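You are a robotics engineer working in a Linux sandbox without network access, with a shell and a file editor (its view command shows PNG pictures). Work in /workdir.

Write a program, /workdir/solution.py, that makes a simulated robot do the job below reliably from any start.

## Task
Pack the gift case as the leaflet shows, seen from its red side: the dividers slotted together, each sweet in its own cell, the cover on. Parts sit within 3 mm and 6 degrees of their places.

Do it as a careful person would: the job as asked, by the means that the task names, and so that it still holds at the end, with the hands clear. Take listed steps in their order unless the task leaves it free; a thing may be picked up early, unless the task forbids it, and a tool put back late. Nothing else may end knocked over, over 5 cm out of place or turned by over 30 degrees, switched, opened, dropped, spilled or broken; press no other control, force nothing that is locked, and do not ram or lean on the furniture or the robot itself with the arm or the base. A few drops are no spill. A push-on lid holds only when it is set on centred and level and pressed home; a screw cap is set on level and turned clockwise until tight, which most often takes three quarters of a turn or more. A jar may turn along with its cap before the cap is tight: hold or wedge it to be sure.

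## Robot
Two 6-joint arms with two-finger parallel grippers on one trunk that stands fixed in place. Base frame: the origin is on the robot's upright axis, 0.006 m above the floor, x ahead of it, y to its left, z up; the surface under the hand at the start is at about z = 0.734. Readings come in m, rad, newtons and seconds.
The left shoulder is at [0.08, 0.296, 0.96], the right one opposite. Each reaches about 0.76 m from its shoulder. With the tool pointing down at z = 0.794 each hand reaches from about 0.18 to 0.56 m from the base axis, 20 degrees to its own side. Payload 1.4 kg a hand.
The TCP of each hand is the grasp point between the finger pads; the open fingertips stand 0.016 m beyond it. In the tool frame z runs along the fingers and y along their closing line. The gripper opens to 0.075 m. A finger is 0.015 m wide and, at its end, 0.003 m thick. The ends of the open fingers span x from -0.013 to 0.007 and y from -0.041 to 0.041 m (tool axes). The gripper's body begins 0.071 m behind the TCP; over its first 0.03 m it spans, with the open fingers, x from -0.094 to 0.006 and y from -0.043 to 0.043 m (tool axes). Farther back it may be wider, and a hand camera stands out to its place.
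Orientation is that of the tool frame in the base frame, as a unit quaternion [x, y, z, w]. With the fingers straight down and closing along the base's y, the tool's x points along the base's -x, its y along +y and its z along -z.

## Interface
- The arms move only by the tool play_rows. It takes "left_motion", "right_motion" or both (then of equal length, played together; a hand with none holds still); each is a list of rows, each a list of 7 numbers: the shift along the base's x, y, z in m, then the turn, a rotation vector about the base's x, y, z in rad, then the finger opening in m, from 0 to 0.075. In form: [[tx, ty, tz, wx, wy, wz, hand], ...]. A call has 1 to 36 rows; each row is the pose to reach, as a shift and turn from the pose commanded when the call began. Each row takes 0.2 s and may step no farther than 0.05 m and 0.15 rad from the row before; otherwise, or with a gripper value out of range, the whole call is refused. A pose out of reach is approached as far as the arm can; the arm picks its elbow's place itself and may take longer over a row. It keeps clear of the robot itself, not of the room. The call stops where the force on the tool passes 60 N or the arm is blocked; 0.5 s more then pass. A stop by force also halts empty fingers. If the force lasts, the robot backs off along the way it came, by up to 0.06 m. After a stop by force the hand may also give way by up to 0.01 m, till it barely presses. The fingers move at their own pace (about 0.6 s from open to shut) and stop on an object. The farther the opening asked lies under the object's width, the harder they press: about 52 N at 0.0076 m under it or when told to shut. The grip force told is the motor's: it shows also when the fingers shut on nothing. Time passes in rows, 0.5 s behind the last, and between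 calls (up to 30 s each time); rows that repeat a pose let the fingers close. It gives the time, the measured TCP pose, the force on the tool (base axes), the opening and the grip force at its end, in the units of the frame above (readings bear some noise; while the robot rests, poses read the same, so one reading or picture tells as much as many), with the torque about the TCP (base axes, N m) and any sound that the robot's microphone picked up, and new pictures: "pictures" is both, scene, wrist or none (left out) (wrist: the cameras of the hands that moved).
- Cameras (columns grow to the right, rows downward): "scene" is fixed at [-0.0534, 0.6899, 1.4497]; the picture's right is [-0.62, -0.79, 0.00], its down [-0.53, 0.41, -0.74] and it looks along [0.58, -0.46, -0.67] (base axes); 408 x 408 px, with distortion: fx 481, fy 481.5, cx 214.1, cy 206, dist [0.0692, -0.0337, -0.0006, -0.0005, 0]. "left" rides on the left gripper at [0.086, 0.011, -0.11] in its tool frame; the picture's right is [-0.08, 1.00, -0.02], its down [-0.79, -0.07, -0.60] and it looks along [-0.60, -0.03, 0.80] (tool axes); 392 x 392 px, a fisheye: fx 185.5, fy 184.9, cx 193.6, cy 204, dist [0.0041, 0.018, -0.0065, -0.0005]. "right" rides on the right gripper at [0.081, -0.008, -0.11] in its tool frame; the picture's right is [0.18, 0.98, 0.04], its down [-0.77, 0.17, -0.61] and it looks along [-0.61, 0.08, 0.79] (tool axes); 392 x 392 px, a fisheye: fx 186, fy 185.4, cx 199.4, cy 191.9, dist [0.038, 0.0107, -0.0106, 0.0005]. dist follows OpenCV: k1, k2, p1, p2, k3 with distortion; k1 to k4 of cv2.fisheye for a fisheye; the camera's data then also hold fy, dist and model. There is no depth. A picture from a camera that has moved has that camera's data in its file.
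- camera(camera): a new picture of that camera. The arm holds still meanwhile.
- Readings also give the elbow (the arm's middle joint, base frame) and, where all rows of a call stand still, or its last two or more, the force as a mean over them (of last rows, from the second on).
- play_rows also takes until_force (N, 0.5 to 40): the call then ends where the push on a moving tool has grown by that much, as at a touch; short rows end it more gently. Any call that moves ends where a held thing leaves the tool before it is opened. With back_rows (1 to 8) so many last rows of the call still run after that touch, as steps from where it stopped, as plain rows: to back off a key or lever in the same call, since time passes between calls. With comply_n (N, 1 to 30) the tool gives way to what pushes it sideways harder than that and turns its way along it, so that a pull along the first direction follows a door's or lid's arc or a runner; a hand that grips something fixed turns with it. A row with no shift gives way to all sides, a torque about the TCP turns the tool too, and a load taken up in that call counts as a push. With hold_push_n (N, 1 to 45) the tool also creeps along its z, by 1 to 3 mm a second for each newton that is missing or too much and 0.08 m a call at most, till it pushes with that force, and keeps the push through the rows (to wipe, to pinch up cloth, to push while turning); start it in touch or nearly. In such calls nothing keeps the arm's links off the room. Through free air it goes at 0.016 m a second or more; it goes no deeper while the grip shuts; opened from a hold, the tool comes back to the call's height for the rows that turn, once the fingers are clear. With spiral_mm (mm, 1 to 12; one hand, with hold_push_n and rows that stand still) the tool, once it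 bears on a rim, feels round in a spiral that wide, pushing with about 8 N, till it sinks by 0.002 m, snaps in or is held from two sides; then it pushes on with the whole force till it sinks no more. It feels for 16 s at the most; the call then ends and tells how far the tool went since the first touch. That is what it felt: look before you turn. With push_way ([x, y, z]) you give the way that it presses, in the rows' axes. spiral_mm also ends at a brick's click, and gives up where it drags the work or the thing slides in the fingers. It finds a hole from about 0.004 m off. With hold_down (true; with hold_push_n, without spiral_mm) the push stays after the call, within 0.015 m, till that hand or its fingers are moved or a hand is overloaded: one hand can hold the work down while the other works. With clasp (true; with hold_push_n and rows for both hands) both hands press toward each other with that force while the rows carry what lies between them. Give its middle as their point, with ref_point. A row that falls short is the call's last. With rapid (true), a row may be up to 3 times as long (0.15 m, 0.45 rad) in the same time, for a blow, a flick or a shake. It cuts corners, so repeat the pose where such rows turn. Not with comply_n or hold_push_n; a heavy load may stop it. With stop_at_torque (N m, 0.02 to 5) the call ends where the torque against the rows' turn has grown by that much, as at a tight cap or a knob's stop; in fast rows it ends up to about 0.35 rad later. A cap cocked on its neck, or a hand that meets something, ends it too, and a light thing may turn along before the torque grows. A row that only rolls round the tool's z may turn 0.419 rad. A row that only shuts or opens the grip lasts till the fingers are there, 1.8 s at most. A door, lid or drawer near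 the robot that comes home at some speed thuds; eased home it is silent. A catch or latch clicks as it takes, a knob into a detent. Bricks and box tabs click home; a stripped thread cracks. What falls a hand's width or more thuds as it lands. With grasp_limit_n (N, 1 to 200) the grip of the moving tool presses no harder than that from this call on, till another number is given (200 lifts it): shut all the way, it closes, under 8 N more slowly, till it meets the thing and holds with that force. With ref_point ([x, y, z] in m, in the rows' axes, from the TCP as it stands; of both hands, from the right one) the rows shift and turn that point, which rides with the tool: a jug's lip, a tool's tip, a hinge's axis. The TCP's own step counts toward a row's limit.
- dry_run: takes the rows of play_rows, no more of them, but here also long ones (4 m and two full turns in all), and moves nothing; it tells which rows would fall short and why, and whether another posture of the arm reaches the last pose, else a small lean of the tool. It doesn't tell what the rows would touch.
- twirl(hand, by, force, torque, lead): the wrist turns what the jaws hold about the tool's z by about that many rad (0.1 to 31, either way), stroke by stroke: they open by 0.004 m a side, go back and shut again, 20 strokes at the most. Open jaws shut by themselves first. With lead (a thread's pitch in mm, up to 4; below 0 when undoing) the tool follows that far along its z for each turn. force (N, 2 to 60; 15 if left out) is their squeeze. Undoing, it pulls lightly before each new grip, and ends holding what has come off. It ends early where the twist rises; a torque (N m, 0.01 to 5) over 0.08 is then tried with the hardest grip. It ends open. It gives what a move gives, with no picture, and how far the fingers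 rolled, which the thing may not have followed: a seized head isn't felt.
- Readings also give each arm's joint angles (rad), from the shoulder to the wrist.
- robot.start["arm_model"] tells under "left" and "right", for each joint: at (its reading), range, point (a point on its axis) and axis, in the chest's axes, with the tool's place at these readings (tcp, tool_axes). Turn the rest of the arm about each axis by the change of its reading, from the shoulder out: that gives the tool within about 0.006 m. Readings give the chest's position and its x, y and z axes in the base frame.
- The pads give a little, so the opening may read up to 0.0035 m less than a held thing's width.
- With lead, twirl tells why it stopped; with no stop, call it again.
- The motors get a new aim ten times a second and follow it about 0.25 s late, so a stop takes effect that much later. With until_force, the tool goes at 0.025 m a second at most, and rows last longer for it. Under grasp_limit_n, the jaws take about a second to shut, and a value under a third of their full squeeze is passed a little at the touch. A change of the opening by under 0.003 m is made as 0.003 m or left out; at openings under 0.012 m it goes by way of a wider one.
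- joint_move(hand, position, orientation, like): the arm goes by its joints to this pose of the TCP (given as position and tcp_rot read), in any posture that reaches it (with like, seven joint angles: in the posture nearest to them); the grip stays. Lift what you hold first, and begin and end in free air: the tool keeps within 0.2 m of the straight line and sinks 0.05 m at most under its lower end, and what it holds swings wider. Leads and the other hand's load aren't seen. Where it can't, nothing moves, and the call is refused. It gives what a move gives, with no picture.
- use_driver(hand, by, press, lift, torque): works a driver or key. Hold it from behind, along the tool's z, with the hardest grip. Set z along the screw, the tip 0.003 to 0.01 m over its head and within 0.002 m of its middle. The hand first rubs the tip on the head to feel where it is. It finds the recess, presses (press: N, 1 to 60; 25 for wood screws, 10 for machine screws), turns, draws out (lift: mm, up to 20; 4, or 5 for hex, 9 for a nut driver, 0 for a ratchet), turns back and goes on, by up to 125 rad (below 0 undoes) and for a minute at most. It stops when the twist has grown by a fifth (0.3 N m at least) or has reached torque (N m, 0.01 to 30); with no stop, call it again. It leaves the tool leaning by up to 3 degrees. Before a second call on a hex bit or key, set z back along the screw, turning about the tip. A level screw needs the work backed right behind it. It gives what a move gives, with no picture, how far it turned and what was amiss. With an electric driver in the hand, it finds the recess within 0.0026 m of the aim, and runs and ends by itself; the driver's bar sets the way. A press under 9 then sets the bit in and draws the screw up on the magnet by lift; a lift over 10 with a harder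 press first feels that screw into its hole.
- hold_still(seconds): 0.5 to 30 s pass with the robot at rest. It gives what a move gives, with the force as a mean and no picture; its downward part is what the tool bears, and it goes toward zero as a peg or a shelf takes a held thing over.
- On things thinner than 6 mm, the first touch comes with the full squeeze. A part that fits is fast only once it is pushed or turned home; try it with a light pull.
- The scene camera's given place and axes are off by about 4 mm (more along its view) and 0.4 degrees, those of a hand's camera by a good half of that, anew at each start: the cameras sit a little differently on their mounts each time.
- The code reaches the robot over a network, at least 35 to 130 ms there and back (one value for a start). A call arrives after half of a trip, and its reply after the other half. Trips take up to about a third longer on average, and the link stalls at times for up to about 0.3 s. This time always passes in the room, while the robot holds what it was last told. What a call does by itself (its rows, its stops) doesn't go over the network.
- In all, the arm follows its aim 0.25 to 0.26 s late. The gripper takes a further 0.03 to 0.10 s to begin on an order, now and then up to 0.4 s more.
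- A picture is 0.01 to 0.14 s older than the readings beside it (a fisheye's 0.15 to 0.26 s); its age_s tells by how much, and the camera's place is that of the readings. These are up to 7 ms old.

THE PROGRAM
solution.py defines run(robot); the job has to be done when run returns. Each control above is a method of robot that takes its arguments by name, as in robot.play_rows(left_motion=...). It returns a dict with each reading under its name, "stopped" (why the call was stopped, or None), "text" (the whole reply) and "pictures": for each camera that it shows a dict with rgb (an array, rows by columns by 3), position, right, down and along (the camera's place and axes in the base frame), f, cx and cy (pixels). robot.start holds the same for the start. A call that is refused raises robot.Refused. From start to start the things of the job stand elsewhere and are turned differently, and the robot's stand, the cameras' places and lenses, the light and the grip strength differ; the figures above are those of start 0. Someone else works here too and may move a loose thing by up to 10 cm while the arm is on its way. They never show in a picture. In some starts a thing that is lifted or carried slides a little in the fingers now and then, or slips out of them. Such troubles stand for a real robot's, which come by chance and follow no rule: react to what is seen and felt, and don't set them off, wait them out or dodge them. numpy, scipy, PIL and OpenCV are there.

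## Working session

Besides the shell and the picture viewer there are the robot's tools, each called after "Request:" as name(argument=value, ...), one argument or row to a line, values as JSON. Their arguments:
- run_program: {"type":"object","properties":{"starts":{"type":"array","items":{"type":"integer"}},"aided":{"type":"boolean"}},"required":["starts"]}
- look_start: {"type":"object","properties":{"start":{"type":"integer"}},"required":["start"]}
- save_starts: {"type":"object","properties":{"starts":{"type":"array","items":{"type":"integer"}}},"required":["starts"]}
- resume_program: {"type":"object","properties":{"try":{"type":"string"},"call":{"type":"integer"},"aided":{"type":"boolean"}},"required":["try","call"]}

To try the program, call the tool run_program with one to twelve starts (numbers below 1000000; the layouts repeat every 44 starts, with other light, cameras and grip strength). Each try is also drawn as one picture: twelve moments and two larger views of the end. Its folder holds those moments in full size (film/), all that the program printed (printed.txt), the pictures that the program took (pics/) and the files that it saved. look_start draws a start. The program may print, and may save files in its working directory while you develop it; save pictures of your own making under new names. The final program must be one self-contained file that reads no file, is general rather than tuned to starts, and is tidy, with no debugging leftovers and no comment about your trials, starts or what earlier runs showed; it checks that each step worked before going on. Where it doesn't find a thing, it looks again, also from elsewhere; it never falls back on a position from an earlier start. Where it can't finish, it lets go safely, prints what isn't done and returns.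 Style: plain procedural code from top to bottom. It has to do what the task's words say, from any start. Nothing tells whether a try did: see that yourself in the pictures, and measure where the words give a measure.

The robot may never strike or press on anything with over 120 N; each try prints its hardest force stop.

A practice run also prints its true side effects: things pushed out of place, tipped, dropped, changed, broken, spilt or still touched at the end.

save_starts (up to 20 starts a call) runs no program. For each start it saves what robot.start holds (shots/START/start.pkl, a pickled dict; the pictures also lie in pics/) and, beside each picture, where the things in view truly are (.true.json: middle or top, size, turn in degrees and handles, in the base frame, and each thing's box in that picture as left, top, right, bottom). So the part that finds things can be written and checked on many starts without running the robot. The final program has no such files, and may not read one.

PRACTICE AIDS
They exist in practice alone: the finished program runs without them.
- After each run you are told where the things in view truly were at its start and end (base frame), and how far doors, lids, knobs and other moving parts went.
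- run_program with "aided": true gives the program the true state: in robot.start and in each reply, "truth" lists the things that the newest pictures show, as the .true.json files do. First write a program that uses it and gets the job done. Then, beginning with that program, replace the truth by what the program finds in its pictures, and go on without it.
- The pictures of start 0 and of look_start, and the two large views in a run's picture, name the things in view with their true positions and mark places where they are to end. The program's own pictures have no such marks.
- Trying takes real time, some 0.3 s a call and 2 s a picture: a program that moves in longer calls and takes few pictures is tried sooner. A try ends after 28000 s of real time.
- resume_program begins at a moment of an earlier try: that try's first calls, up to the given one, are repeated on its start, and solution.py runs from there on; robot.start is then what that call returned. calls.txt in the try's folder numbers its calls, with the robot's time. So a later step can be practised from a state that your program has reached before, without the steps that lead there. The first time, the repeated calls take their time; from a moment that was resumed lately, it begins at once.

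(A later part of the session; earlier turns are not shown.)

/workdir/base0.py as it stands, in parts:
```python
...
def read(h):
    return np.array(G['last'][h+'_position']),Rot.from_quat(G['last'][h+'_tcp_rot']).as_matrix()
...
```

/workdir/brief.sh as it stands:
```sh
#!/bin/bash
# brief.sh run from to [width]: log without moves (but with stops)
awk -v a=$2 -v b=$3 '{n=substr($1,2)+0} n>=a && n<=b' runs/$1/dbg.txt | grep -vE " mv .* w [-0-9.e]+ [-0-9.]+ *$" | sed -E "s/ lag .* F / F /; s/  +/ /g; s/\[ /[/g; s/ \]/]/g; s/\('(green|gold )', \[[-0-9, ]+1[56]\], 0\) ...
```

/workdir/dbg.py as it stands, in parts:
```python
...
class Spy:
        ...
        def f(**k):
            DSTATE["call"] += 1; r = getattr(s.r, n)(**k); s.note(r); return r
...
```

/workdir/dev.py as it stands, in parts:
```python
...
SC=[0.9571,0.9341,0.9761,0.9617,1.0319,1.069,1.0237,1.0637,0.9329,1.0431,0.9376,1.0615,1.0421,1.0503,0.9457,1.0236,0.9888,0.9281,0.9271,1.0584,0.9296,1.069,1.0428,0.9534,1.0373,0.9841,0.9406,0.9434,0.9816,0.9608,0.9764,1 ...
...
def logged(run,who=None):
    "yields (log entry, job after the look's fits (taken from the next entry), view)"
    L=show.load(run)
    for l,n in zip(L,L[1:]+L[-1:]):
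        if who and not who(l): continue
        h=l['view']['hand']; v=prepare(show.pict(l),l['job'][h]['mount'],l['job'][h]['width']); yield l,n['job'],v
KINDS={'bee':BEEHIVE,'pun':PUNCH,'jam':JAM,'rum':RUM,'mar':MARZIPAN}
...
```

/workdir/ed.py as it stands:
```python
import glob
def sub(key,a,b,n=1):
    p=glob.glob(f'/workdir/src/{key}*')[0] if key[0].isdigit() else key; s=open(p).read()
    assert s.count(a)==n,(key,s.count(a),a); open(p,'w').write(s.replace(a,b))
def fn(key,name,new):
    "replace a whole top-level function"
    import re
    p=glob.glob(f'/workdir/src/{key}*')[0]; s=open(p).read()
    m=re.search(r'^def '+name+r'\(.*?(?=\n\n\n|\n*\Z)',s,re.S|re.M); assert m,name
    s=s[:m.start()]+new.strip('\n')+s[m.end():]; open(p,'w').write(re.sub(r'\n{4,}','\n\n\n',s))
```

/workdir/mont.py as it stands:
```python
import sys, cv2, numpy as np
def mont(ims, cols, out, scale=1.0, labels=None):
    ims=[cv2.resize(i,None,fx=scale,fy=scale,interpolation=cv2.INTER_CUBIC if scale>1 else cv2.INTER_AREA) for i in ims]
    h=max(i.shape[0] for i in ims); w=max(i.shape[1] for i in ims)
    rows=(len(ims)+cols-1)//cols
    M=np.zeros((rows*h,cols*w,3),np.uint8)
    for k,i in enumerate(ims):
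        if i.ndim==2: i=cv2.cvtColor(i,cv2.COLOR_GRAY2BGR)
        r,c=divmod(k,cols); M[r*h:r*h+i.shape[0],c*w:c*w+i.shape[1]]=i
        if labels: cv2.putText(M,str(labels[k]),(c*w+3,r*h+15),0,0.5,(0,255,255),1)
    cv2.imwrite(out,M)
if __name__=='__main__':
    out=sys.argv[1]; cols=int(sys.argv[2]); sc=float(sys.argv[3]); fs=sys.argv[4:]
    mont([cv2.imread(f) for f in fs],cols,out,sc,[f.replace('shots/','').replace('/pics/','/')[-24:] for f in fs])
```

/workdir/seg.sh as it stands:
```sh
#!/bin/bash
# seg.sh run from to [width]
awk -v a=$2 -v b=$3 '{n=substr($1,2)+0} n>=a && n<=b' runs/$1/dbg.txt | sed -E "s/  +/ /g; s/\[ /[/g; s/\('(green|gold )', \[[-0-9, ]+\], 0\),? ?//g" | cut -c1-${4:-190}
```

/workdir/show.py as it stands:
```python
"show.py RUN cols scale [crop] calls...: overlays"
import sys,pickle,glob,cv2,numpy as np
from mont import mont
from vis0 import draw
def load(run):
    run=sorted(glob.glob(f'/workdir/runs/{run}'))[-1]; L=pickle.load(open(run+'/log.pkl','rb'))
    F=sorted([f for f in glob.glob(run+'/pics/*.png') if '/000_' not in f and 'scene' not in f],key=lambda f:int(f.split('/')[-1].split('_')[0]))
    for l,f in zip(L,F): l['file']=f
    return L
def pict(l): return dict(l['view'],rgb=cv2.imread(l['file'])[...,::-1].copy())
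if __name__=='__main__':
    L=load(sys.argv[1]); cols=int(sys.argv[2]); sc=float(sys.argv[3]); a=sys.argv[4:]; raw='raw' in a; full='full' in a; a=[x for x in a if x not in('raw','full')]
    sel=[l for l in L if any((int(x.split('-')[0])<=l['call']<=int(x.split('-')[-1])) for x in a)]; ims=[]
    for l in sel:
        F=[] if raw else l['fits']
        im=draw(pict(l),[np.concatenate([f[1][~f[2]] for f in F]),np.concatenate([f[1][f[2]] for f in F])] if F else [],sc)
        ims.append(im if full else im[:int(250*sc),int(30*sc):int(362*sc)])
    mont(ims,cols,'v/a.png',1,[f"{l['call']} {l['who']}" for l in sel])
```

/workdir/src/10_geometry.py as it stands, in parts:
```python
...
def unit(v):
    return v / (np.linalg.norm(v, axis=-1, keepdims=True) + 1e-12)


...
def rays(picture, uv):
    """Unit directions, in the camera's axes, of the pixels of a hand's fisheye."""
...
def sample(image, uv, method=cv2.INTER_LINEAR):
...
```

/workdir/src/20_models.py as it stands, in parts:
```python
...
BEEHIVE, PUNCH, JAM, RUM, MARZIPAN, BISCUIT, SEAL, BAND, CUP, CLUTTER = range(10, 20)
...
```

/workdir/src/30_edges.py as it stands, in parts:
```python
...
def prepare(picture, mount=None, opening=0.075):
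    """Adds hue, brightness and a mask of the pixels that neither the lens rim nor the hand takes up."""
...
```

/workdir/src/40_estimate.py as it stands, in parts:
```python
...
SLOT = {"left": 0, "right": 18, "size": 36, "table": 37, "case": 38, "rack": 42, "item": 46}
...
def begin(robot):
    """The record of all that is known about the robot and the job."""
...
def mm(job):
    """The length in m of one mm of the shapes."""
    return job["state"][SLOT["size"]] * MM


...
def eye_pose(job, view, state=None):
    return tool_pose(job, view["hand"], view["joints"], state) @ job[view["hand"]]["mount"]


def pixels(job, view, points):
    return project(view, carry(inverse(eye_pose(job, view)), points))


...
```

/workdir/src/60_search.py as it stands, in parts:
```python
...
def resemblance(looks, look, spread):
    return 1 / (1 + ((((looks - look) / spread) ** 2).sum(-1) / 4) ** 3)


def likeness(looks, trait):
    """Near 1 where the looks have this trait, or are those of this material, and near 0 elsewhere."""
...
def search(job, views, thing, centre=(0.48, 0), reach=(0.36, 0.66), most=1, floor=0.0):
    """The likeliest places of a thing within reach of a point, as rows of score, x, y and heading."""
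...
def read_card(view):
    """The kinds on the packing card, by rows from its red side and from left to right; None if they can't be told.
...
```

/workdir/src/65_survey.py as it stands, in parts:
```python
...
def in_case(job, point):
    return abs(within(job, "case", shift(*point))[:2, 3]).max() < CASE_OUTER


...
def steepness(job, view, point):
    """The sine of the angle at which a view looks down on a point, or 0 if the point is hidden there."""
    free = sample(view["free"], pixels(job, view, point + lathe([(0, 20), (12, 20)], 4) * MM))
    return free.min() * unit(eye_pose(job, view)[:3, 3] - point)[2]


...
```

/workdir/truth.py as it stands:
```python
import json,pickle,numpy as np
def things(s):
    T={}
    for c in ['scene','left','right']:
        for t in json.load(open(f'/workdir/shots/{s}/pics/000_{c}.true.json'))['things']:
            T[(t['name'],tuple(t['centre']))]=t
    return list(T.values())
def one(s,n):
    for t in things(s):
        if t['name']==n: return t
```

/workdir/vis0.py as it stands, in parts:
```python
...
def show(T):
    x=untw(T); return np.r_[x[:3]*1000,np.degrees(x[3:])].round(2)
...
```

```bash
cd /workdir && cat src/60_search.py | sed -n 60,120p; python3 show.py 046_start3 5 0.9 raw full 31 33 35 37 39 42 44 46 48 50 >/dev/null; grep -h card runs/04[26]*/dbg.txt runs/036*/dbg.txt | grep -v "0.4 None" | awk '{print $1,$3}' | tr '\n' ' '
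```

```text
    score[half:-half, half:-half] = np.max(scores, 0)[half:-half, half:-half]
    score[np.min([np.linalg.norm((points - job[hand]["links"]["root"])[..., :2], axis=2) for hand in HANDS], 0) > 0.78] = -1
    for _ in range(most):
        i, j = np.unravel_index(score.argmax(), score.shape)
        places.append([score[i, j], x[i, j], y[i, j], yaws[np.argmax([s[i, j] for s in scores])] * DEG])
        score[np.hypot(x - x[i, j], y - y[i, j]) < 0.0005 * pixel * half] = -1
    return np.array(places)


# Looks of the packing card's symbols against their background: of the least red part and of the reddest part.
SYMBOLS = {BEEHIVE: [[0.25, -0.58, -0.55], [0.32, -0.62, -0.68]], PUNCH: [[0.36, 0.22, -0.1], [0.46, 0.29, -0.25]],
           JAM: [[0.08, 0.04, 0.05], [0.95, 0.1, -0.85]], RUM: [[0.16, -0.12, -1.45], [0.26, -0.12, -1.55]],
           MARZIPAN: [[-0.25, -0.47, -0.33], [-0.21, -0.45, -0.36]]}


def read_grid(view, middle, axes):
    """How well each kind suits each cell, for grids over this strip with these level and upward axes."""
    cells = (np.arange(-1, 2) + 1j * (np.arange(3)[:, None] + 0.72))[..., None] / 3
    spots = cells + np.r_[(0.12 + 0.12j) * 1j ** np.arange(4), 0.0175 * np.sqrt(np.arange(1, 26)) * np.exp(2.4j * np.arange(25))]
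    points = middle + np.einsum("rcsk,nkj->nrcsj", np.stack([spots.real, spots.imag], -1), axes)
    uv = project(view, points @ camera_pose(view)[:3, :3])
    around, inside = np.split(sample(view["looks"], uv), [4], 3)
    paper = np.median(around, (1, 2, 3), keepdims=True)
    inside = np.take_along_axis(inside - paper, np.argsort(inside[..., :1], 3), 3)
    parts = np.stack([inside[..., 1:9, :].mean(3), inside[..., -5:, :].mean(3)], 3).clip([-0.35, -0.85, -1.7], [1, 0.33, 1])
    fits = [resemblance(parts, looks, [0.08, 0.25, 0.2] + np.abs(looks) * [0.25, 0.25, 0.15]) for looks in SYMBOLS.values()]
    return np.prod(fits, -1) * resemblance(around, paper, [0.1, 0.25, 0.25]).mean(-1) * sample(view["free"], uv).mean(-1) ** 2


def read_card(view):
    """The kinds on the packing card, by rows from its red side and from left to right; None if they can't be told.

    Each long red patch is tried as the level strip at the foot of the grid, with the card leaning back by any angle.
    """
    count, labels = cv2.connectedComponents(((likeness(view["looks"], "red") > 0.6) * view["free"]).astype(np.uint8))
    random, best, order = np.random.default_rng(0), 0.4, None
    for label in range(1, count):
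        sights = rays(view, np.argwhere(labels == label)[:, ::-1]) @ camera_pose(view)[:3, :3].T
        if len(sights) < 60 or sights[:, 2].max() > -0.1:
            continue
        strip = sights / -sights[:, 2:]
        along = np.linalg.svd(strip - strip.mean(0), full_matrices=False)[2][0]
        along *= np.sign(np.cross(along, strip.mean(0))[2])
        ends = np.percentile((strip - strip.mean(0)) @ along, [0.5, 99.5])
        guesses = np.c_[-np.linspace(0, 1.5, 16)[:, None] * along, np.full((16, 2), 0.97)]
        for spread in (0.08, 0.04, 0.02):
            guesses = random.normal(random.choice(guesses, 500), spread * np.array([1, 1, 1, 0.5, 0.5]))
            tilts = turn(guesses[:, :3])
            axes = np.stack([tilts @ along, tilts[..., 2]], 1) * (ends[1] - ends[0]) * guesses[:, 3:, None]
            fits = read_grid(view, strip.mean(0) + ends.mean() * along, axes)
            ranks = np.argsort(-fits.max(0).sum((1, 2)))
            guesses, fits = guesses[ranks[:5]], fits[:, ranks[0]]
        sureness = np.diff(np.sort(fits, 0), axis=0)[-1].min()
        if sureness > best and len(np.unique(fits.argmax(0))) == len(SYMBOLS):
            best, order = sureness, np.array(list(SYMBOLS))[fits.argmax(0)]
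    DEBUG(None, "card", best, None if order is None else order.ravel())
    return order


[30] 0.8205 [31] 0.9314 [30] 0.9681 [30] 0.9247 [31] 0.7289 [31] 0.9387 [31] 0.8488 [30] 0.9243 [31] 0.7895 [31] 0.9532 [30] 0.5496 [31] 0.9447 [30] 0.9351 [31] 0.9359 [29] 0.9736 [30] 0.9362 [30] 0.9718 [30] 0.8713 [31] 0.8567 [30] 0.9264 [31] 0.8059 [30] 0.9343 [30] 0.9112 
```

View /workdir/v/a.png

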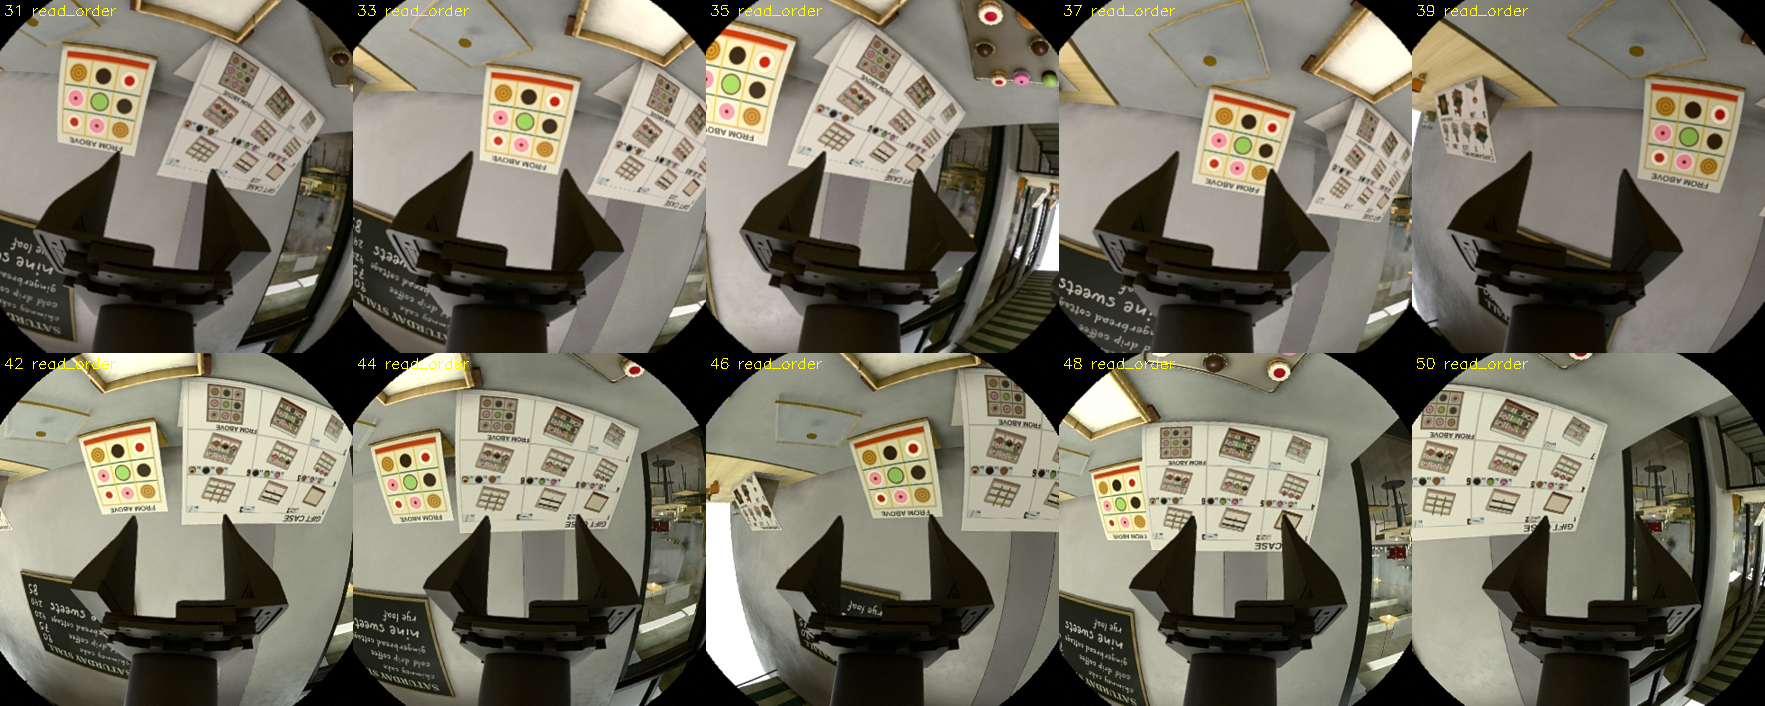

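```bash
cd /workdir && sed -n 1,59p src/60_search.py; cat > t34.py <<'EOF'
exec(open('dev.py').read())
import os
B=[]
def DEBUG(job,*a): B.append(a[1:])
good=[12,13,10,13,14,11,10,11,12]
seen=set()
for run in sorted(sum([glob.glob('runs/'+p+'*') for p in sys.argv[1:]],[]))[::-1]:
    if not os.path.exists(run+'/log.pkl') or run.split('start')[1] in seen: continue
    out=[]
    for l,_,v in logged(run[5:],lambda l:l['who']=='read_order'):
        o=read_card(v); out.append(f"{B[-1][0]:.2f}"+('-' if o is None else '' if o.ravel().tolist()==good else 'WRONG'))
    if out: seen.add(run.split('start')[1]); print(run[9:],*out,end=' | ')
EOF
python3 - <<'EOF'
exec(open('dev.py').read())
for l,_,v in logged('046_start3',lambda l:l['call'] in(31,42)):
    u,w=(120,59) if l['call']==31 else (130,93)
    print(v['grey'],v['rgb'][w-4:w+5,u].tolist(),v['looks'][w-2:w+3,u],likeness(v['looks'],'red')[w-4:w+5,u])
EOF
```

```text
# ---------------------------------------------------------------- finding things by their colours

def resemblance(looks, look, spread):
    return 1 / (1 + ((((looks - look) / spread) ** 2).sum(-1) / 4) ** 3)


def likeness(looks, trait):
    """Near 1 where the looks have this trait, or are those of this material, and near 0 elsewhere."""
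    warm = np.clip((looks[..., 0] - looks[..., 1] - 0.2) / 0.25, 0, 1)
    if trait in ("warm", "plain"):
        return warm if trait == "warm" else 1 - warm
    if trait == "red":
        return np.clip((looks[..., 0] + 0.3 * np.minimum(looks[..., 1], 0) - 0.25) / 0.3, 0, 1)
    if trait == "yellow":
        return np.clip(-looks[..., 1] / 0.3, -0.3, 1)
    if trait == SEAL:
        return np.clip((-looks[..., 1] - 0.5) / 0.4, 0, 1) * resemblance(looks[..., :1], 0.1 - 0.08 * looks[..., 1:2], 0.1)
    narrowing = [0.4, 0.4, 1] if trait in (BEEHIVE, PUNCH, RUM, MARZIPAN) else 1
    return resemblance(looks, MATERIALS[trait, 0], MATERIALS[trait, 2] * narrowing)


def pattern_of(thing, x, y):
    """How a thing looks from above (mm): a height, and the areas where a trait counts for or against it."""
    r, square = np.hypot(x, y), np.maximum(abs(x), abs(y))
    if thing == "case":
        return 18, [("warm", 0.8, abs(square - 88) < 6), ("warm", -0.5, square < 65), ("warm", -0.5, abs(square - 115) < 6),
                    ("red", 0.4, (abs(x + 92) < 9) & (abs(y) < 60))]
    if thing == "rack":
        out = np.maximum(abs(x) - RACK_SIZE[0] / 2, abs(y) - RACK_SIZE[1] / 2)
        return 12, [("warm", 0.5, out < 0), ("plain", -0.5, out < -15), ("plain", 0.5, abs(out - 14) < 8)]
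    if thing == "cover":
        return COVER_TOP, [(SEAL, 1, r < 9), ("warm", -1, abs(r - 24) < 5), ("warm", -2, abs(r - 50) < 15)]
    if thing == "band":
        return COVER_PLATE - 1, [("yellow", 3, abs(square - 92) < 4), ("yellow", -3, abs(abs(square - 92) - 7) < 3)]
    if thing == JAM:
        return 25, [("red", 0.6, r < 7), (BISCUIT, 0.5, abs(r - 13.5) < 2), ("red", -2, abs(r - 17) < 4)]
    inner = 11 if thing == RUM else 13.5
    return 25 if thing == PUNCH else 20, [(thing, 1, r < inner), (thing, -1.5, abs(r - inner - 10) < 3)]


def search(job, views, thing, centre=(0.48, 0), reach=(0.36, 0.66), most=1, floor=0.0):
    """The likeliest places of a thing within reach of a point, as rows of score, x, y and heading."""
    pixel, half, yaws = {"case": (4, 43, range(-180, 180, 5)), "rack": (4, 37, range(-90, 90, 4)),
                         "band": (2, 72, range(-45, 45, 2))}.get(thing, (2, 33, [0]))
    u, v = np.mgrid[-half:half + 1, -half:half + 1] * pixel
    height, areas = pattern_of(thing, u, v)
    counts = (np.ones(2) * reach / mm(job) / pixel).astype(int) + half
    x, y = np.mgrid[-counts[0]:counts[0] + 1, -counts[1]:counts[1] + 1] * pixel * mm(job) + np.reshape(centre[:2], (2, 1, 1))
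    points = np.stack([x, y, np.full(x.shape, job["state"][SLOT["table"]] + floor + height * mm(job))], -1)
    maps, total = {trait: 0 for trait, _, _ in areas}, 1e-12
    for view in views:
        uv, steep = pixels(job, view, points), unit(eye_pose(job, view)[:3, 3] - points)[..., 2]
        weight, looks = sample(view["free"], uv) * (steep > 0.3) * steep ** 12, sample(view["looks"], uv)
        maps, total = {trait: maps[trait] + weight * likeness(looks, trait) for trait in maps}, total + weight
    scores = []
    for yaw in np.radians(yaws):
        areas = pattern_of(thing, u * np.cos(yaw) + v * np.sin(yaw), v * np.cos(yaw) - u * np.sin(yaw))[1]
        scores.append(sum(cv2.filter2D(maps[trait] / total, -1, worth * area / area.sum()) for trait, worth, area in areas))
    score, places = np.full(x.shape, -1.0), []
[ 0.029 -0.063  5.023] [[127, 101, 52], [145, 124, 85], [178, 166, 136], [187, 179, 155], [191, 181, 158], [199, 176, 152], [193, 144, 118], [170, 85, 56], [167, 52, 18]] [[ 0.046 -0.139  0.06 ]
 [ 0.021 -0.085  0.164]
 [ 0.036 -0.071  0.187]
 [ 0.107 -0.083  0.156]
 [ 0.27  -0.134  0.   ]] [0.    0.    0.    0.    0.    0.    0.    0.798 1.   ]
[ 0.002 -0.111  5.198] [[180, 75, 30], [191, 67, 18], [197, 67, 14], [192, 69, 14], [193, 92, 33], [221, 153, 90], [241, 205, 142], [254, 239, 181], [253, 245, 191]] [[ 0.978 -1.066 -0.934]
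 [ 0.893 -1.005 -0.861]
 [ 0.641 -0.675 -0.556]
 [ 0.355 -0.387 -0.176]
 [ 0.169 -0.242  0.081]] [1.    1.    1.    1.    0.628 0.    0.    0.    0.   ]
```

```bash
cd /workdir && python3 - <<'EOF'
exec(open('dev.py').read())
src=open('src/60_search.py').read().replace("        sureness =","        if fits.max(0).sum()>2: print(fits.reshape(5,9).round(3)); print(PARTS[ranks[0]].reshape(9,6).round(2))\n        sureness =").replace("    fits = [resemblance(parts","    globals()['PARTS']=parts\n    fits = [resemblance(parts")
exec(src)
for l,_,v in logged('046_start3',lambda l:l['call'] in(31,42)): read_card(v)
EOF
```

```text
[[0.001 0.009 0.999 0.013 0.    0.026 1.    0.027 0.001]
 [0.001 0.    0.    0.    0.    1.    0.002 1.    0.004]
 [0.086 0.    0.    0.    0.    0.11  0.001 0.024 0.872]
 [0.    0.998 0.004 0.994 0.    0.001 0.013 0.001 0.   ]
 [0.    0.    0.    0.    1.    0.    0.001 0.    0.   ]]
[[ 0.1   0.06  0.02  1.   -0.61 -1.32]
 [ 0.17 -0.26 -1.27  0.23 -0.24 -1.55]
 [ 0.25 -0.72 -0.59  0.31 -0.85 -0.76]
 [ 0.13 -0.12 -1.25  0.16 -0.15 -1.37]
 [-0.3  -0.55 -0.34 -0.24 -0.48 -0.36]
 [ 0.3   0.19 -0.06  0.49  0.23 -0.34]
 [ 0.24 -0.56 -0.54  0.27 -0.64 -0.6 ]
 [ 0.36  0.23 -0.1   0.45  0.23 -0.32]
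 [ 0.05  0.04  0.06  1.   -0.29 -0.93]]
[[0.002 0.001 0.001 0.011 0.012 0.013 0.025 0.013 0.007]
 [0.058 0.018 0.021 0.036 0.036 0.036 0.    0.    0.   ]
 [0.475 0.494 0.492 0.019 0.019 0.019 0.    0.    0.   ]
 [0.    0.    0.    0.001 0.001 0.001 0.414 0.493 0.491]
 [0.    0.    0.    0.075 0.078 0.078 0.    0.    0.   ]]
[[ 0.03  0.14  0.14  0.7  -0.04 -0.61]
 [ 0.04  0.14  0.14  0.8  -0.08 -0.72]
 [ 0.03  0.14  0.14  0.78 -0.08 -0.7 ]
 [ 0.01 -0.08  0.    0.03 -0.2  -0.09]
 [ 0.01 -0.09 -0.    0.03 -0.22 -0.1 ]
 [ 0.01 -0.08 -0.    0.04 -0.23 -0.11]
 [ 0.08 -0.15 -0.86  0.19 -0.15 -1.46]
 [ 0.13 -0.2  -1.08  0.2  -0.21 -1.48]
 [ 0.15 -0.23 -1.2   0.2  -0.19 -1.51]]
[[0.003 0.005 0.004 0.094 0.235 0.231 0.006 0.006 0.006]
 [0.01  0.038 0.114 0.599 0.879 0.853 0.043 0.043 0.043]
 [0.004 0.007 0.057 0.275 0.338 0.42  0.024 0.024 0.024]
 [0.    0.    0.    0.003 0.005 0.005 0.001 0.001 0.001]
 [0.129 0.01  0.    0.    0.    0.    0.076 0.076 0.076]]
[[-0.09 -0.06 -0.26  0.   -0.01  0.01]
 [-0.09 -0.06 -0.24  0.2   0.12 -0.05]
 [-0.02  0.01 -0.02  0.42  0.2  -0.15]
 [ 0.1   0.01 -0.01  0.41 -0.05 -0.39]
 [ 0.18  0.   -0.11  0.42 -0.05 -0.41]
 [ 0.18  0.   -0.11  0.45 -0.06 -0.44]
 [-0.04  0.03  0.    0.04 -0.11 -0.14]
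 [-0.04  0.03  0.    0.04 -0.11 -0.14]
 [-0.04  0.03  0.    0.04 -0.11 -0.13]]
card 0.4 None
[[0.001 0.002 0.998 0.011 0.001 0.083 0.998 0.095 0.002]
 [0.001 0.    0.    0.    0.    0.997 0.004 0.992 0.005]
 [0.054 0.    0.    0.    0.    0.123 0.001 0.136 0.74 ]
 [0.    0.991 0.004 0.991 0.    0.003 0.024 0.003 0.   ]
 [0.    0.    0.    0.    1.    0.    0.002 0.    0.   ]]
[[ 0.07  0.07 -0.03  1.   -0.71 -1.29]
 [ 0.17 -0.35 -1.45  0.22 -0.31 -1.62]
 [ 0.24 -0.72 -0.62  0.26 -0.84 -0.7 ]
 [ 0.12 -0.18 -1.27  0.15 -0.11 -1.37]
 [-0.27 -0.45 -0.32 -0.22 -0.39 -0.33]
 [ 0.28  0.17 -0.14  0.41  0.18 -0.39]
 [ 0.21 -0.47 -0.52  0.23 -0.53 -0.57]
 [ 0.27  0.17 -0.14  0.39  0.16 -0.42]
 [ 0.03  0.04 -0.01  0.89 -0.35 -0.97]]
[[0.007 0.002 0.002 0.01  0.009 0.009 0.014 0.014 0.017]
 [0.077 0.015 0.013 0.033 0.032 0.031 0.    0.    0.   ]
 [0.418 0.47  0.469 0.018 0.018 0.018 0.    0.    0.   ]
 [0.    0.    0.    0.001 0.001 0.    0.476 0.483 0.447]
 [0.    0.    0.    0.08  0.08  0.077 0.    0.    0.   ]]
[[ 0.01  0.14  0.1   0.61 -0.09 -0.59]
 [ 0.03  0.13  0.08  0.76 -0.19 -0.76]
 [ 0.03  0.13  0.08  0.76 -0.2  -0.78]
 [ 0.01 -0.09  0.01  0.03 -0.2  -0.09]
 [ 0.01 -0.09  0.01  0.02 -0.2  -0.09]
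 [ 0.01 -0.08  0.01  0.02 -0.2  -0.08]
 [ 0.1  -0.22 -1.02  0.19 -0.23 -1.51]
 [ 0.1  -0.22 -1.04  0.2  -0.22 -1.52]
 [ 0.09 -0.2  -0.93  0.19 -0.26 -1.54]]
card 0.4 None
```

```bash
cd /workdir && python3 - <<'EOF'
from ed import *
sub('60','[0.95, 0.1, -0.85]','[0.95, -0.2, -1.0]')
sub('60','[0.08, 0.25, 0.2] + np.abs(looks) * [0.25, 0.25, 0.15]','[0.06, 0.22, 0.17] + 0.2 * np.linalg.norm(looks, axis=1)[:, None]')
sub('60','''        sureness = np.diff(np.sort(fits, 0), axis=0)[-1].min()
''','''        second, first = np.sort(fits, 0)[-2:]
        sureness = first.mean() * ((first - second) / (first + 0.1)).min()
''')
EOF
time python3 t34.py 0; echo; ./brief.sh 046_start6 340 520 | cut -c1-200 | grep -v " fit " | head -50
```

```text
start8 0.72 | start6 0.69 | start5 0.73 | start4 0.72 | start3 0.77 0.78 0.40- 0.77 0.67 0.76 0.75 0.74 0.76 0.40- | start23 0.45 | start11 0.66 | start10 0.72 | start42 0.70 | start40 0.62 | start37 0.62 | start34 0.74 | start2 0.70 | start18 0.69 | start0 0.71 | start20 0.73 | start9 0.71 | start7 0.71 | start36 0.75 | start25 0.73 | start21 0.71 | start30 0.68 | start24 0.66 | 
[343] squeeze 34.6 [1.6, 2.0, 2.1, 2.1, 2.3]
[357] now [-0.31 0.3 3.1 0.1 0.1 0.1]
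[363] places [-1.05 1.6 -1.1 1.7]
[363] result (1, 1) 14 [-1.1 1.7 5.8] 2.028 ('marzi', [-1.2, 1.8, 19.6], 0)
[363] plan left 1.552 [20. -51.48 -51.4] [0. 0. 0.]
[371] grasp [0.12 -0.2] -0.02219
[378] squeeze 33.91 [1.7, 1.1, 2.2, 0.9, 1.5]
[385] now [-0. 0.14 2.3 0.0 0.0 -0.0]
[391] places [0.13 0.8 0.0 0.8]
[391] result (1, 1) 14 [0.1 0.9 5.8] 0.8762 ('marzi', [-0.1, 1.0, 19.6], 0)
[393] sweet 13 0.509 [-2.04 -12.2]
[393] plan left 1.028 [16. 8.54 -6.4] [0. 0. 0.]
[402] grasp [-0.15 -1.0] 0.1038
[409] squeeze 33.91 [0.0, 0.0, 0.1, 0.1, 0.1]
[417] squeeze 33.91 [0.1, 0.1, 0.1, 0.1, 0.0]
[425] squeeze 32.93 [0.0, 0.1, 0.1, 0.0, 0.1]
[433] squeeze 32.93 [0.0, 0.1, 0.1, 0.1, 0.0]
[441] squeeze 32.93 [0.1, 0.0, 0.0, 0.0, 0.2]
[449] squeeze 31.95 [0.1, 0.0, 0.1, 0.0, 0.1]
[457] squeeze 31.95 [0.1, 0.1, 0.0, 0.0, 0.1]
[462] plan left 1.043 [16. 8.55 -6.4] [0. 0. 0.]
[470] grasp [0.09 0.9] -0.06355
[477] squeeze 33.92 [0.1, 0.0, 0.0, 0.1, 0.0]
[485] squeeze 33.92 [0.1, 0.1, 0.0, 0.0, 0.0]
[493] squeeze 32.94 [0.0, 0.1, 0.1, 0.0, 0.1]
[501] squeeze 32.94 [0.1, 0.1, 0.1, 0.1, 0.0]
[509] squeeze 32.94 [0.0, 0.0, 0.0, 0.1, 0.0]
[517] squeeze 31.96 [0.0, 0.2, 0.1, 0.0, 0.1]Traceback (most recent call last):
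  File "/workdir/t34.py", line 10, in <module>
    for l,_,v in logged(run[5:],lambda l:l['who']=='read_order'):
                 ~~~~~~^^^^^^^^^^^^^^^^^^^^^^^^^^^^^^^^^^^^^^^^^
  File "<string>", line 59, in logged
  File "/workdir/show.py", line 8, in load
    for l,f in zip(L,F): l['file']=f
                         ~^^^^^^^^
TypeError: list indices must be integers or slices, not str

real	0m9.961s
user	0m9.991s
sys	0m0.446s
```

```bash
cd /workdir && ./seg.sh 046_start6 392 403 200 | cut -c1-150; grep " sweet " runs/046_start6/dbg.txt | head -14; python3 show.py 046_start6 3 1.4 full $(python3 -c "
import show
print(*[l['call'] for l in show.load('046_start6') if 392<=l['call']<=403])") >/dev/null
```

```text
[392] mv l travel<look_at [462.5 91.1 829.2] lag [-1.1 -0.1 -3.4] [2 5 5 -5 2 4] F [1.8, -1.1, -0.4] w 0.0406 0 
[393] sweet 13 0.509 [-2.04 -12.24]
[393] fit item 0.69 67 [2.79 -8.74 -1.25 -0.06 -0.12 0.01]
[393] plan left 1.028 [16. 8.54 -6.46] [0. 0. 0.]
[394] mv l travel<take_sweet [423.6 96.1 824.2] lag [-0.7 0.9 -2.7] [-2 9 -3 4 -4 -3] F [2.2, -0.5, -0.9] w 0.0406 0 
[395] mv l glide<take_sweet [423.6 94.7 805. ] lag [0.2 0.4 3.3] [-4 -6 -4 10 -7 -2] F [0.0, 0.4, 0.3] w 0.0406 0 
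[396] fit case 0.76 590 [-0.84 -0.06 -1.55 -0.28 0.04 -0.17]
[396] fit item 0.59 51 [-5.74 -0.47 3.65 0. -0. -0. ]
[397] mv l steer<take_sweet [422.7 92.8 791.8] lag [0.8 -0.6 3.8] [-1 -9 -1 4 -2 -1] F [0.7, -0.7, 0.3] w 0.0406 0.1 
[398] mv l steer<take_sweet [420.6 94.1 786.7] lag [-0.4 0.1 2. ] [-1 -5 0 5 -2 -2] F [0.0, 0.3, 0.4] w 0.0406 0 
[399] mv l steer<take_sweet [421.4 93.7 787.1] lag [-0.4 0.1 1.5] [0 -3 -1 6 -2 -2] F [-0.4, -0.1, 0.1] w 0.0406 0.1 
[400] mv l ease<take_sweet [422. 93.4 773.6] lag [-0.2 -0.5 3.4] [2 -8 -2 9 1 -1] F [0.6, -0.5, 0.7] w 0.0406 0 
[401] fit case 0.77 432 [0.21 0.21 -0.38 -0.06 0.06 0.12]
[401] fit item 0.62 47 [0.25 0.27 0.05 0. 0.01 -0. ]
[402] mv l steer<take_sweet [422.3 93.2 771. ] lag [0.3 -1. 2.9] [3 -7 0 3 3 -1] F [0.5, -1.1, -0.1] w 0.0406 0.1 
[402] grasp [-0.15 -1.09] 0.1038
[403] mv l grip<pinch [422.3 93. 771. ] lag [0.2 -1.4 2.9] [3 -8 1 1 2 3] F [-1.1, -0.5, 0.3] w 0.0376 0 
[31] sweet 10 0.892 [14.2  34.48]
[31] sweet 10 0.8881 [  6.08 -26.36]
[31] sweet 11 0.7803 [  95.32 -143.99]
[31] sweet 11 0.8881 [   0.  -101.4]
[31] sweet 12 1.095 [-66.92  34.48]
[31] sweet 12 1.031 [ -77.06 -113.57]
[31] sweet 14 0.6449 [105.46   0.  ]
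[160] sweet 10 0.6992 [2.42 4.69]
[160] sweet 10 0.7919 [0.35 2.4 ]
[160] sweet 11 0.911 [0.32 0.05]
[160] sweet 12 1.099 [ 0.04 -1.42]
[160] sweet 12 1.1 [0. 0.]
[160] sweet 13 0.487 [ -62.81 -227.61]
[211] sweet 11 0.8933 [0.   4.08]
```

View /workdir/v/a.png

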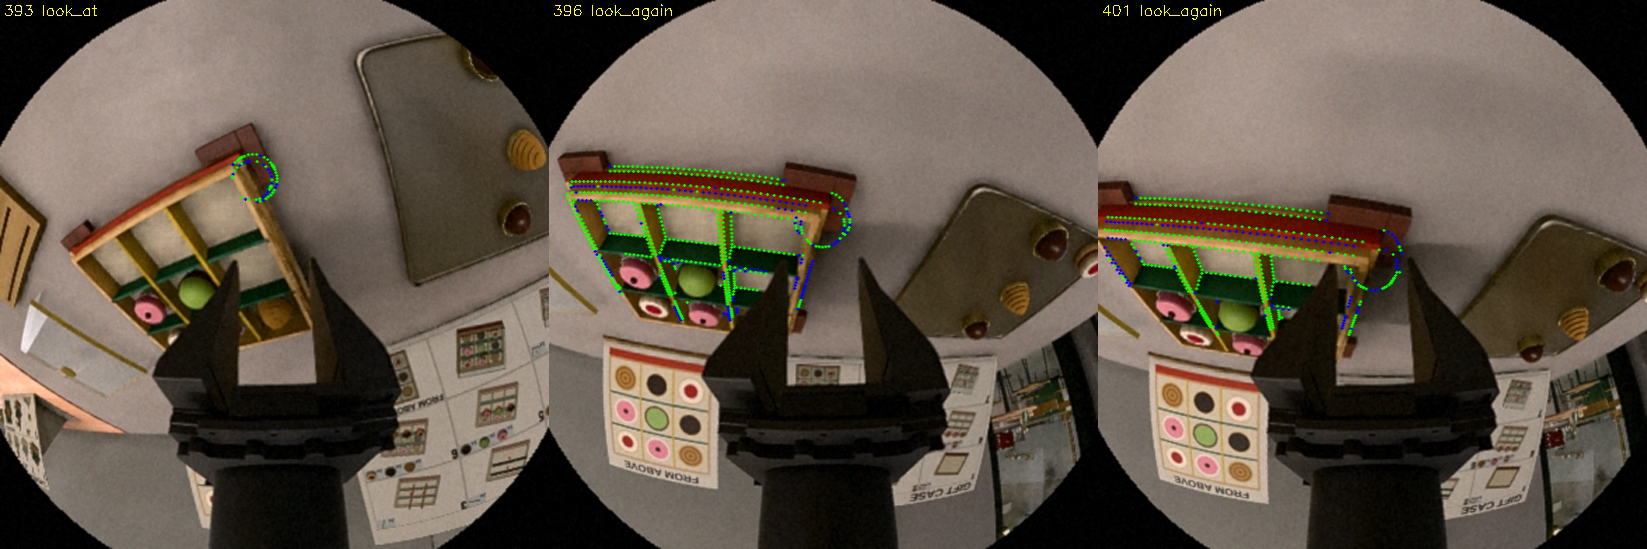

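Request:
save_starts(
  starts=[100,101,102,103,104,105,106,107,108,109,110,111,112,113,114,115,116,117,118,119],
)

```text
shots/100: start.pkl, pics/000_scene.true.json, pics/000_right.true.json, pics/000_left.true.json
shots/101: start.pkl, pics/000_scene.true.json, pics/000_right.true.json, pics/000_left.true.json
shots/102: start.pkl, pics/000_scene.true.json, pics/000_right.true.json, pics/000_left.true.json
shots/103: start.pkl, pics/000_scene.true.json, pics/000_right.true.json, pics/000_left.true.json
shots/104: start.pkl, pics/000_scene.true.json, pics/000_right.true.json, pics/000_left.true.json
shots/105: start.pkl, pics/000_scene.true.json, pics/000_right.true.json, pics/000_left.true.json
shots/106: start.pkl, pics/000_scene.true.json, pics/000_right.true.json, pics/000_left.true.json
shots/107: start.pkl, pics/000_scene.true.json, pics/000_right.true.json, pics/000_left.true.json
shots/108: start.pkl, pics/000_scene.true.json, pics/000_right.true.json, pics/000_left.true.json
shots/109: start.pkl, pics/000_scene.true.json, pics/000_right.true.json, pics/000_left.true.json
shots/110: start.pkl, pics/000_scene.true.json, pics/000_right.true.json, pics/000_left.true.json
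shots/111: start.pkl, pics/000_scene.true.json, pics/000_right.true.json, pics/000_left.true.json
shots/112: start.pkl, pics/000_scene.true.json, pics/000_right.true.json, pics/000_left.true.json
shots/113: start.pkl, pics/000_scene.true.json, pics/000_right.true.json, pics/000_left.true.json
shots/114: start.pkl, pics/000_scene.true.json, pics/000_right.true.json, pics/000_left.true.json
shots/115: start.pkl, pics/000_scene.true.json, pics/000_right.true.json, pics/000_left.true.json
shots/116: start.pkl, pics/000_scene.true.json, pics/000_right.true.json, pics/000_left.true.json
shots/117: start.pkl, pics/000_scene.true.json, pics/000_right.true.json, pics/000_left.true.json
shots/118: start.pkl, pics/000_scene.true.json, pics/000_right.true.json, pics/000_left.true.json
shots/119: start.pkl, pics/000_scene.true.json, pics/000_right.true.json, pics/000_left.true.json
```

```bash
cd /workdir && cat truth.py; ls shots/100 shots/100/pics; head -c 700 shots/100/pics/*left.true.json; grep -l "search(" t*.py
```

```text
import json,pickle,numpy as np
def things(s):
    T={}
    for c in ['scene','left','right']:
        for t in json.load(open(f'/workdir/shots/{s}/pics/000_{c}.true.json'))['things']:
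            T[(t['name'],tuple(t['centre']))]=t
    return list(T.values())
def one(s,n):
    for t in things(s):
        if t['name']==n: return t
shots/100:
pics
start.pkl

shots/100/pics:
000_left.json
000_left.png
000_left.true.json
000_right.json
000_right.png
000_right.true.json
000_scene.json
000_scene.png
000_scene.true.json
{"time_s": 0.0, "things": [{"name": "green divider", "centre": [0.322, -0.279, 0.765], "size": [0.177, 0.003, 0.021], "yaw": -122.0, "tilt": 0, "foot_top_z": [0.754, 0.775], "box": [-23, 178, -17, 185]}, {"name": "gold divider", "centre": [0.375, -0.312, 0.765], "size": [0.171, 0.003, 0.021], "yaw": -122.0, "tilt": 0, "foot_top_z": [0.754, 0.775], "box": [-23, 190, -15, 198]}, {"name": "green divider", "centre": [0.349, -0.296, 0.765], "size": [0.177, 0.003, 0.021], "yaw": -122.0, "tilt": 0, "foot_top_z": [0.754, 0.775], "box": [-23, 184, -16, 192]}, {"name": "gold divider", "centre": [0.402, -0.329, 0.765], "size": [0.171, 0.003, 0.021], "yaw": -122.0, "tilt": 0, "foot_top_z": [0.754, 0.775t16.py
t23.py
t24.py
t26.py
t28.py
t30.py
t31.py
```

```bash
cd /workdir && cat > t35.py <<'EOF'
# sweet detector margins: true score (min) vs best false, over saved starts (left view), survey views and spot views
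exec(open('dev.py').read())
import os,json,types,copy
def DEBUG(job,*a): pass
def dataset():
    D=[]
    for s in sorted(map(int,os.listdir('shots'))):
        st=pickle.load(open(f'shots/{s}/start.pkl','rb')); job=begin(types.SimpleNamespace(start=st)); h='right' if s%44==25 else 'left'
        job['state'][SLOT['size']]=SC[s%44]; T=json.load(open(f'shots/{s}/pics/000_{h}.true.json'))['things']; T=[t for t in T if t['name'][:3] in KINDS]
        if not T: continue
        job['state'][SLOT['table']]=T[0]['foot_top_z'][0]-0.004; job['robot']=None
        v=prepare(st['pictures'][h],job[h]['mount'],0.075); v.update(hand=h,joints=job[h]['joints']); E=eye_pose(job,v)
        def world(t):
            d=E[:3,:3]@rays(v,np.reshape(t['box'],(2,2)).mean(0)[None])[0]; return E[:3,3]+d*(t['centre'][2]-E[2,3])/d[2]
        D.append((f's{s}',job,[v],[(KINDS[t['name'][:3]],world(t)) for t in T],dict(centre=np.mean([world(t) for t in T],0),reach=0.15)))
    seen=set()
    for run in sorted(glob.glob('runs/0[3-9]*'))[::-1]:
        s=run.split('start')[1]
        if not os.path.exists(run+'/log.pkl') or s in seen: continue
        L=show.load(run[5:])
        if not any(l['who']=='read_order' for l in L): continue
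        seen.add(s); V=list(logged(run[5:],lambda l:l['who']=='look_round' and l['call']<16)); job=[l for l in L if l['who']=='read_order'][0]['job']
        T={tuple(t['centre']):t for l,_,_ in V for t in l['truth'] or [] if t['name'][:3] in KINDS}.values()
        D.append((f'r{s}',job,[v for _,_,v in V],[(KINDS[t['name'][:3]],np.array(t['centre'])) for t in T],{}))
        for l,_,v in list(logged(run[5:],lambda l:l['who']=='look_at' and [f[0] for f in l['fits']]==['item'] and len(l['fits'][0][2])<150))[:4]:
            T=[(KINDS[t['name'][:3]],np.array(t['centre'])) for t in l['truth'] or [] if t['name'][:3] in KINDS]
            if T: D.append((f'v{s}:{l["call"]}',l['job'],[v],T,dict(centre=(eye_pose(l['job'],v)@l['fits'][0][3])[:3,3],reach=0.16)))
    return D
def margins(D,kind):
    R=[]
    for name,job,views,T,where in D:
        P=search(job,views,kind,most=5,**where); mine=[p for k,p in T if k==kind]
        if not mine: continue
        d=np.array([np.linalg.norm(P[:,1:3]-p[:2],axis=1) for p in mine])
        vis=[max(steepness(job,v,p) for v in views)>0.7 and (name[0]=='s' or not in_case(job,p)) and (not where or abs(p-where['centre'])[:2].max()<where['reach']-0.02) for p in mine]
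        tr=[max(P[r<0.022,0],default=0) for r,ok in zip(d,vis) if ok]
        if tr: R.append((min(tr),max(P[d.min(0)>0.03,0],default=0),name))
    a=np.array([r[:2] for r in R]); R.sort(key=lambda r:r[0]-max(r[1],0.25))
    print(kind,len(a),'true',np.percentile(a[:,0],[0,2,10,50]).round(2),'false',np.percentile(a[:,1],[50,90,98,100]).round(2),' '.join(f'{n}:{t:.2f}/{f:.2f}' for t,f,n in R[:7]))
if __name__=='__main__':
    D=dataset()
    for k in sys.argv[1:]: margins(D,int(k))
EOF
time python3 t35.py 10 11 12 13 14
```

```text
Traceback (most recent call last):
  File "/workdir/t35.py", line 41, in <module>
    D=dataset()
  File "/workdir/t35.py", line 15, in dataset
    D.append((f's{s}',job,[v],[(KINDS[t['name'][:3]],world(t)) for t in T],dict(centre=np.mean([world(t) for t in T],0),reach=0.15)))
                                                     ~~~~~^^^
  File "/workdir/t35.py", line 14, in world
    d=E[:3,:3]@rays(v,np.reshape(t['box'],(2,2)).mean(0)[None])[0]; return E[:3,3]+d*(t['centre'][2]-E[2,3])/d[2]
                                 ~^^^^^^^
KeyError: 'box'

real	0m0.548s
user	0m0.592s
sys	0m0.078s
```

```bash
cd /workdir && sed -i "s/T=\[t for t in T if t\['name'\]\[:3\] in KINDS\]/T=[t for t in T if t['name'][:3] in KINDS and 'box' in t]/" t35.py; time python3 t35.py 10 11 12 13 14
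```

```text
10 106 true [0.38 0.53 0.66 0.89] false [0.28 0.41 0.51 0.57] s109:0.38/0.14 r40:0.53/0.38 s101:0.56/0.40 r9:0.71/0.52 s116:0.74/0.49 s28:0.50/0.12 r20:0.63/0.36
11 113 true [0.66 0.74 0.8  0.9 ] false [0.14 0.25 0.3  0.4 ] r20:0.66/0.20 r23:0.72/0.29 r40:0.74/0.18 v20:251:0.75/0.11 v11:244:0.76/0.26 r10:0.75/0.15 v0:196:0.91/0.40
12 109 true [0.85 0.88 1.01 1.09] false [0.5  0.5  0.56 0.57] r40:0.85/0.50 r2:0.85/0.50 r10:0.88/0.50 r42:0.91/0.50 v23:225:0.97/0.55 r18:0.93/0.50 r25:0.96/0.50
13 100 true [0.   0.   0.39 0.66] false [0.36 0.56 0.66 0.71] v9:374:0.00/0.49 r6:0.00/0.46 s108:0.00/0.17 v23:335:0.41/0.63 v9:943:0.34/0.56 v25:205:0.50/0.71 v6:160:0.32/0.48
14 76 true [0.64 0.71 0.8  0.89] false [0.03 0.25 0.36 0.38] r6:0.64/0.27 r10:0.74/0.34 r40:0.67/0.10 r0:0.87/0.37 v40:168:0.76/0.10 r18:0.76/0.25 r2:0.84/0.32
real	0m54.262s
user	0m52.507s
sys	0m3.185s
```

```bash
cd /workdir && cat > t36.py <<'EOF'
__name__='x'; exec(open('t35.py').read())
D=dataset(); POS=[];NEG=[]
def patch(job,views,p,key):
    u,v=np.mgrid[-33:34,-33:34]*mm(job); pts=np.stack([u+p[0],v+p[1],np.full(u.shape,job['state'][SLOT['table']]+20*mm(job))],-1); m=0;tot=1e-12
    for view in views:
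        uv, steep = pixels(job, view, pts), unit(eye_pose(job, view)[:3, 3] - pts)[..., 2]; w=sample(view["free"], uv) * (steep > 0.3) * steep ** 12
        m=m+w[...,None]*sample(view[key],uv); tot=tot+w
    return m/tot[...,None]
for name,job,views,T,where in D:
    P=search(job,views,RUM,most=8,**where); mine=[p for k,p in T if k==RUM]
    if not mine: continue
    d=np.array([np.linalg.norm(P[:,1:3]-p[:2],axis=1) for p in mine])
    for p,r in zip(mine,d):
        if max(steepness(job,v,p) for v in views)>0.7 and (name[0]=='s' or not in_case(job,p)):
            k=r.argmin(); q=P[k,1:3] if r[k]<0.015 else p; POS.append((P[k,0] if r[k]<0.015 else 0,name,patch(job,views,q,'image'),patch(job,views,q,'looks')))
    for q in P[d.min(0)>0.03][:3]: NEG.append((q[0],name,patch(job,views,q[1:3],'image'),patch(job,views,q[1:3],'looks')))
POS.sort(key=lambda x:x[0]); NEG.sort(key=lambda x:-x[0]); pickle.dump((POS,NEG),open('/tmp/rum.pkl','wb'))
S=POS[:24]+POS[24::12][:12]+NEG[:24]
mont([cv2.resize(np.clip(x[2][...,::-1]*1.3,0,255).astype(np.uint8),None,fx=2,fy=2) for x in S],12,'v/a.png',1,[f'{x[1]}' for x in S])
EOF
python3 t36.py
```

```text
(no output)
```

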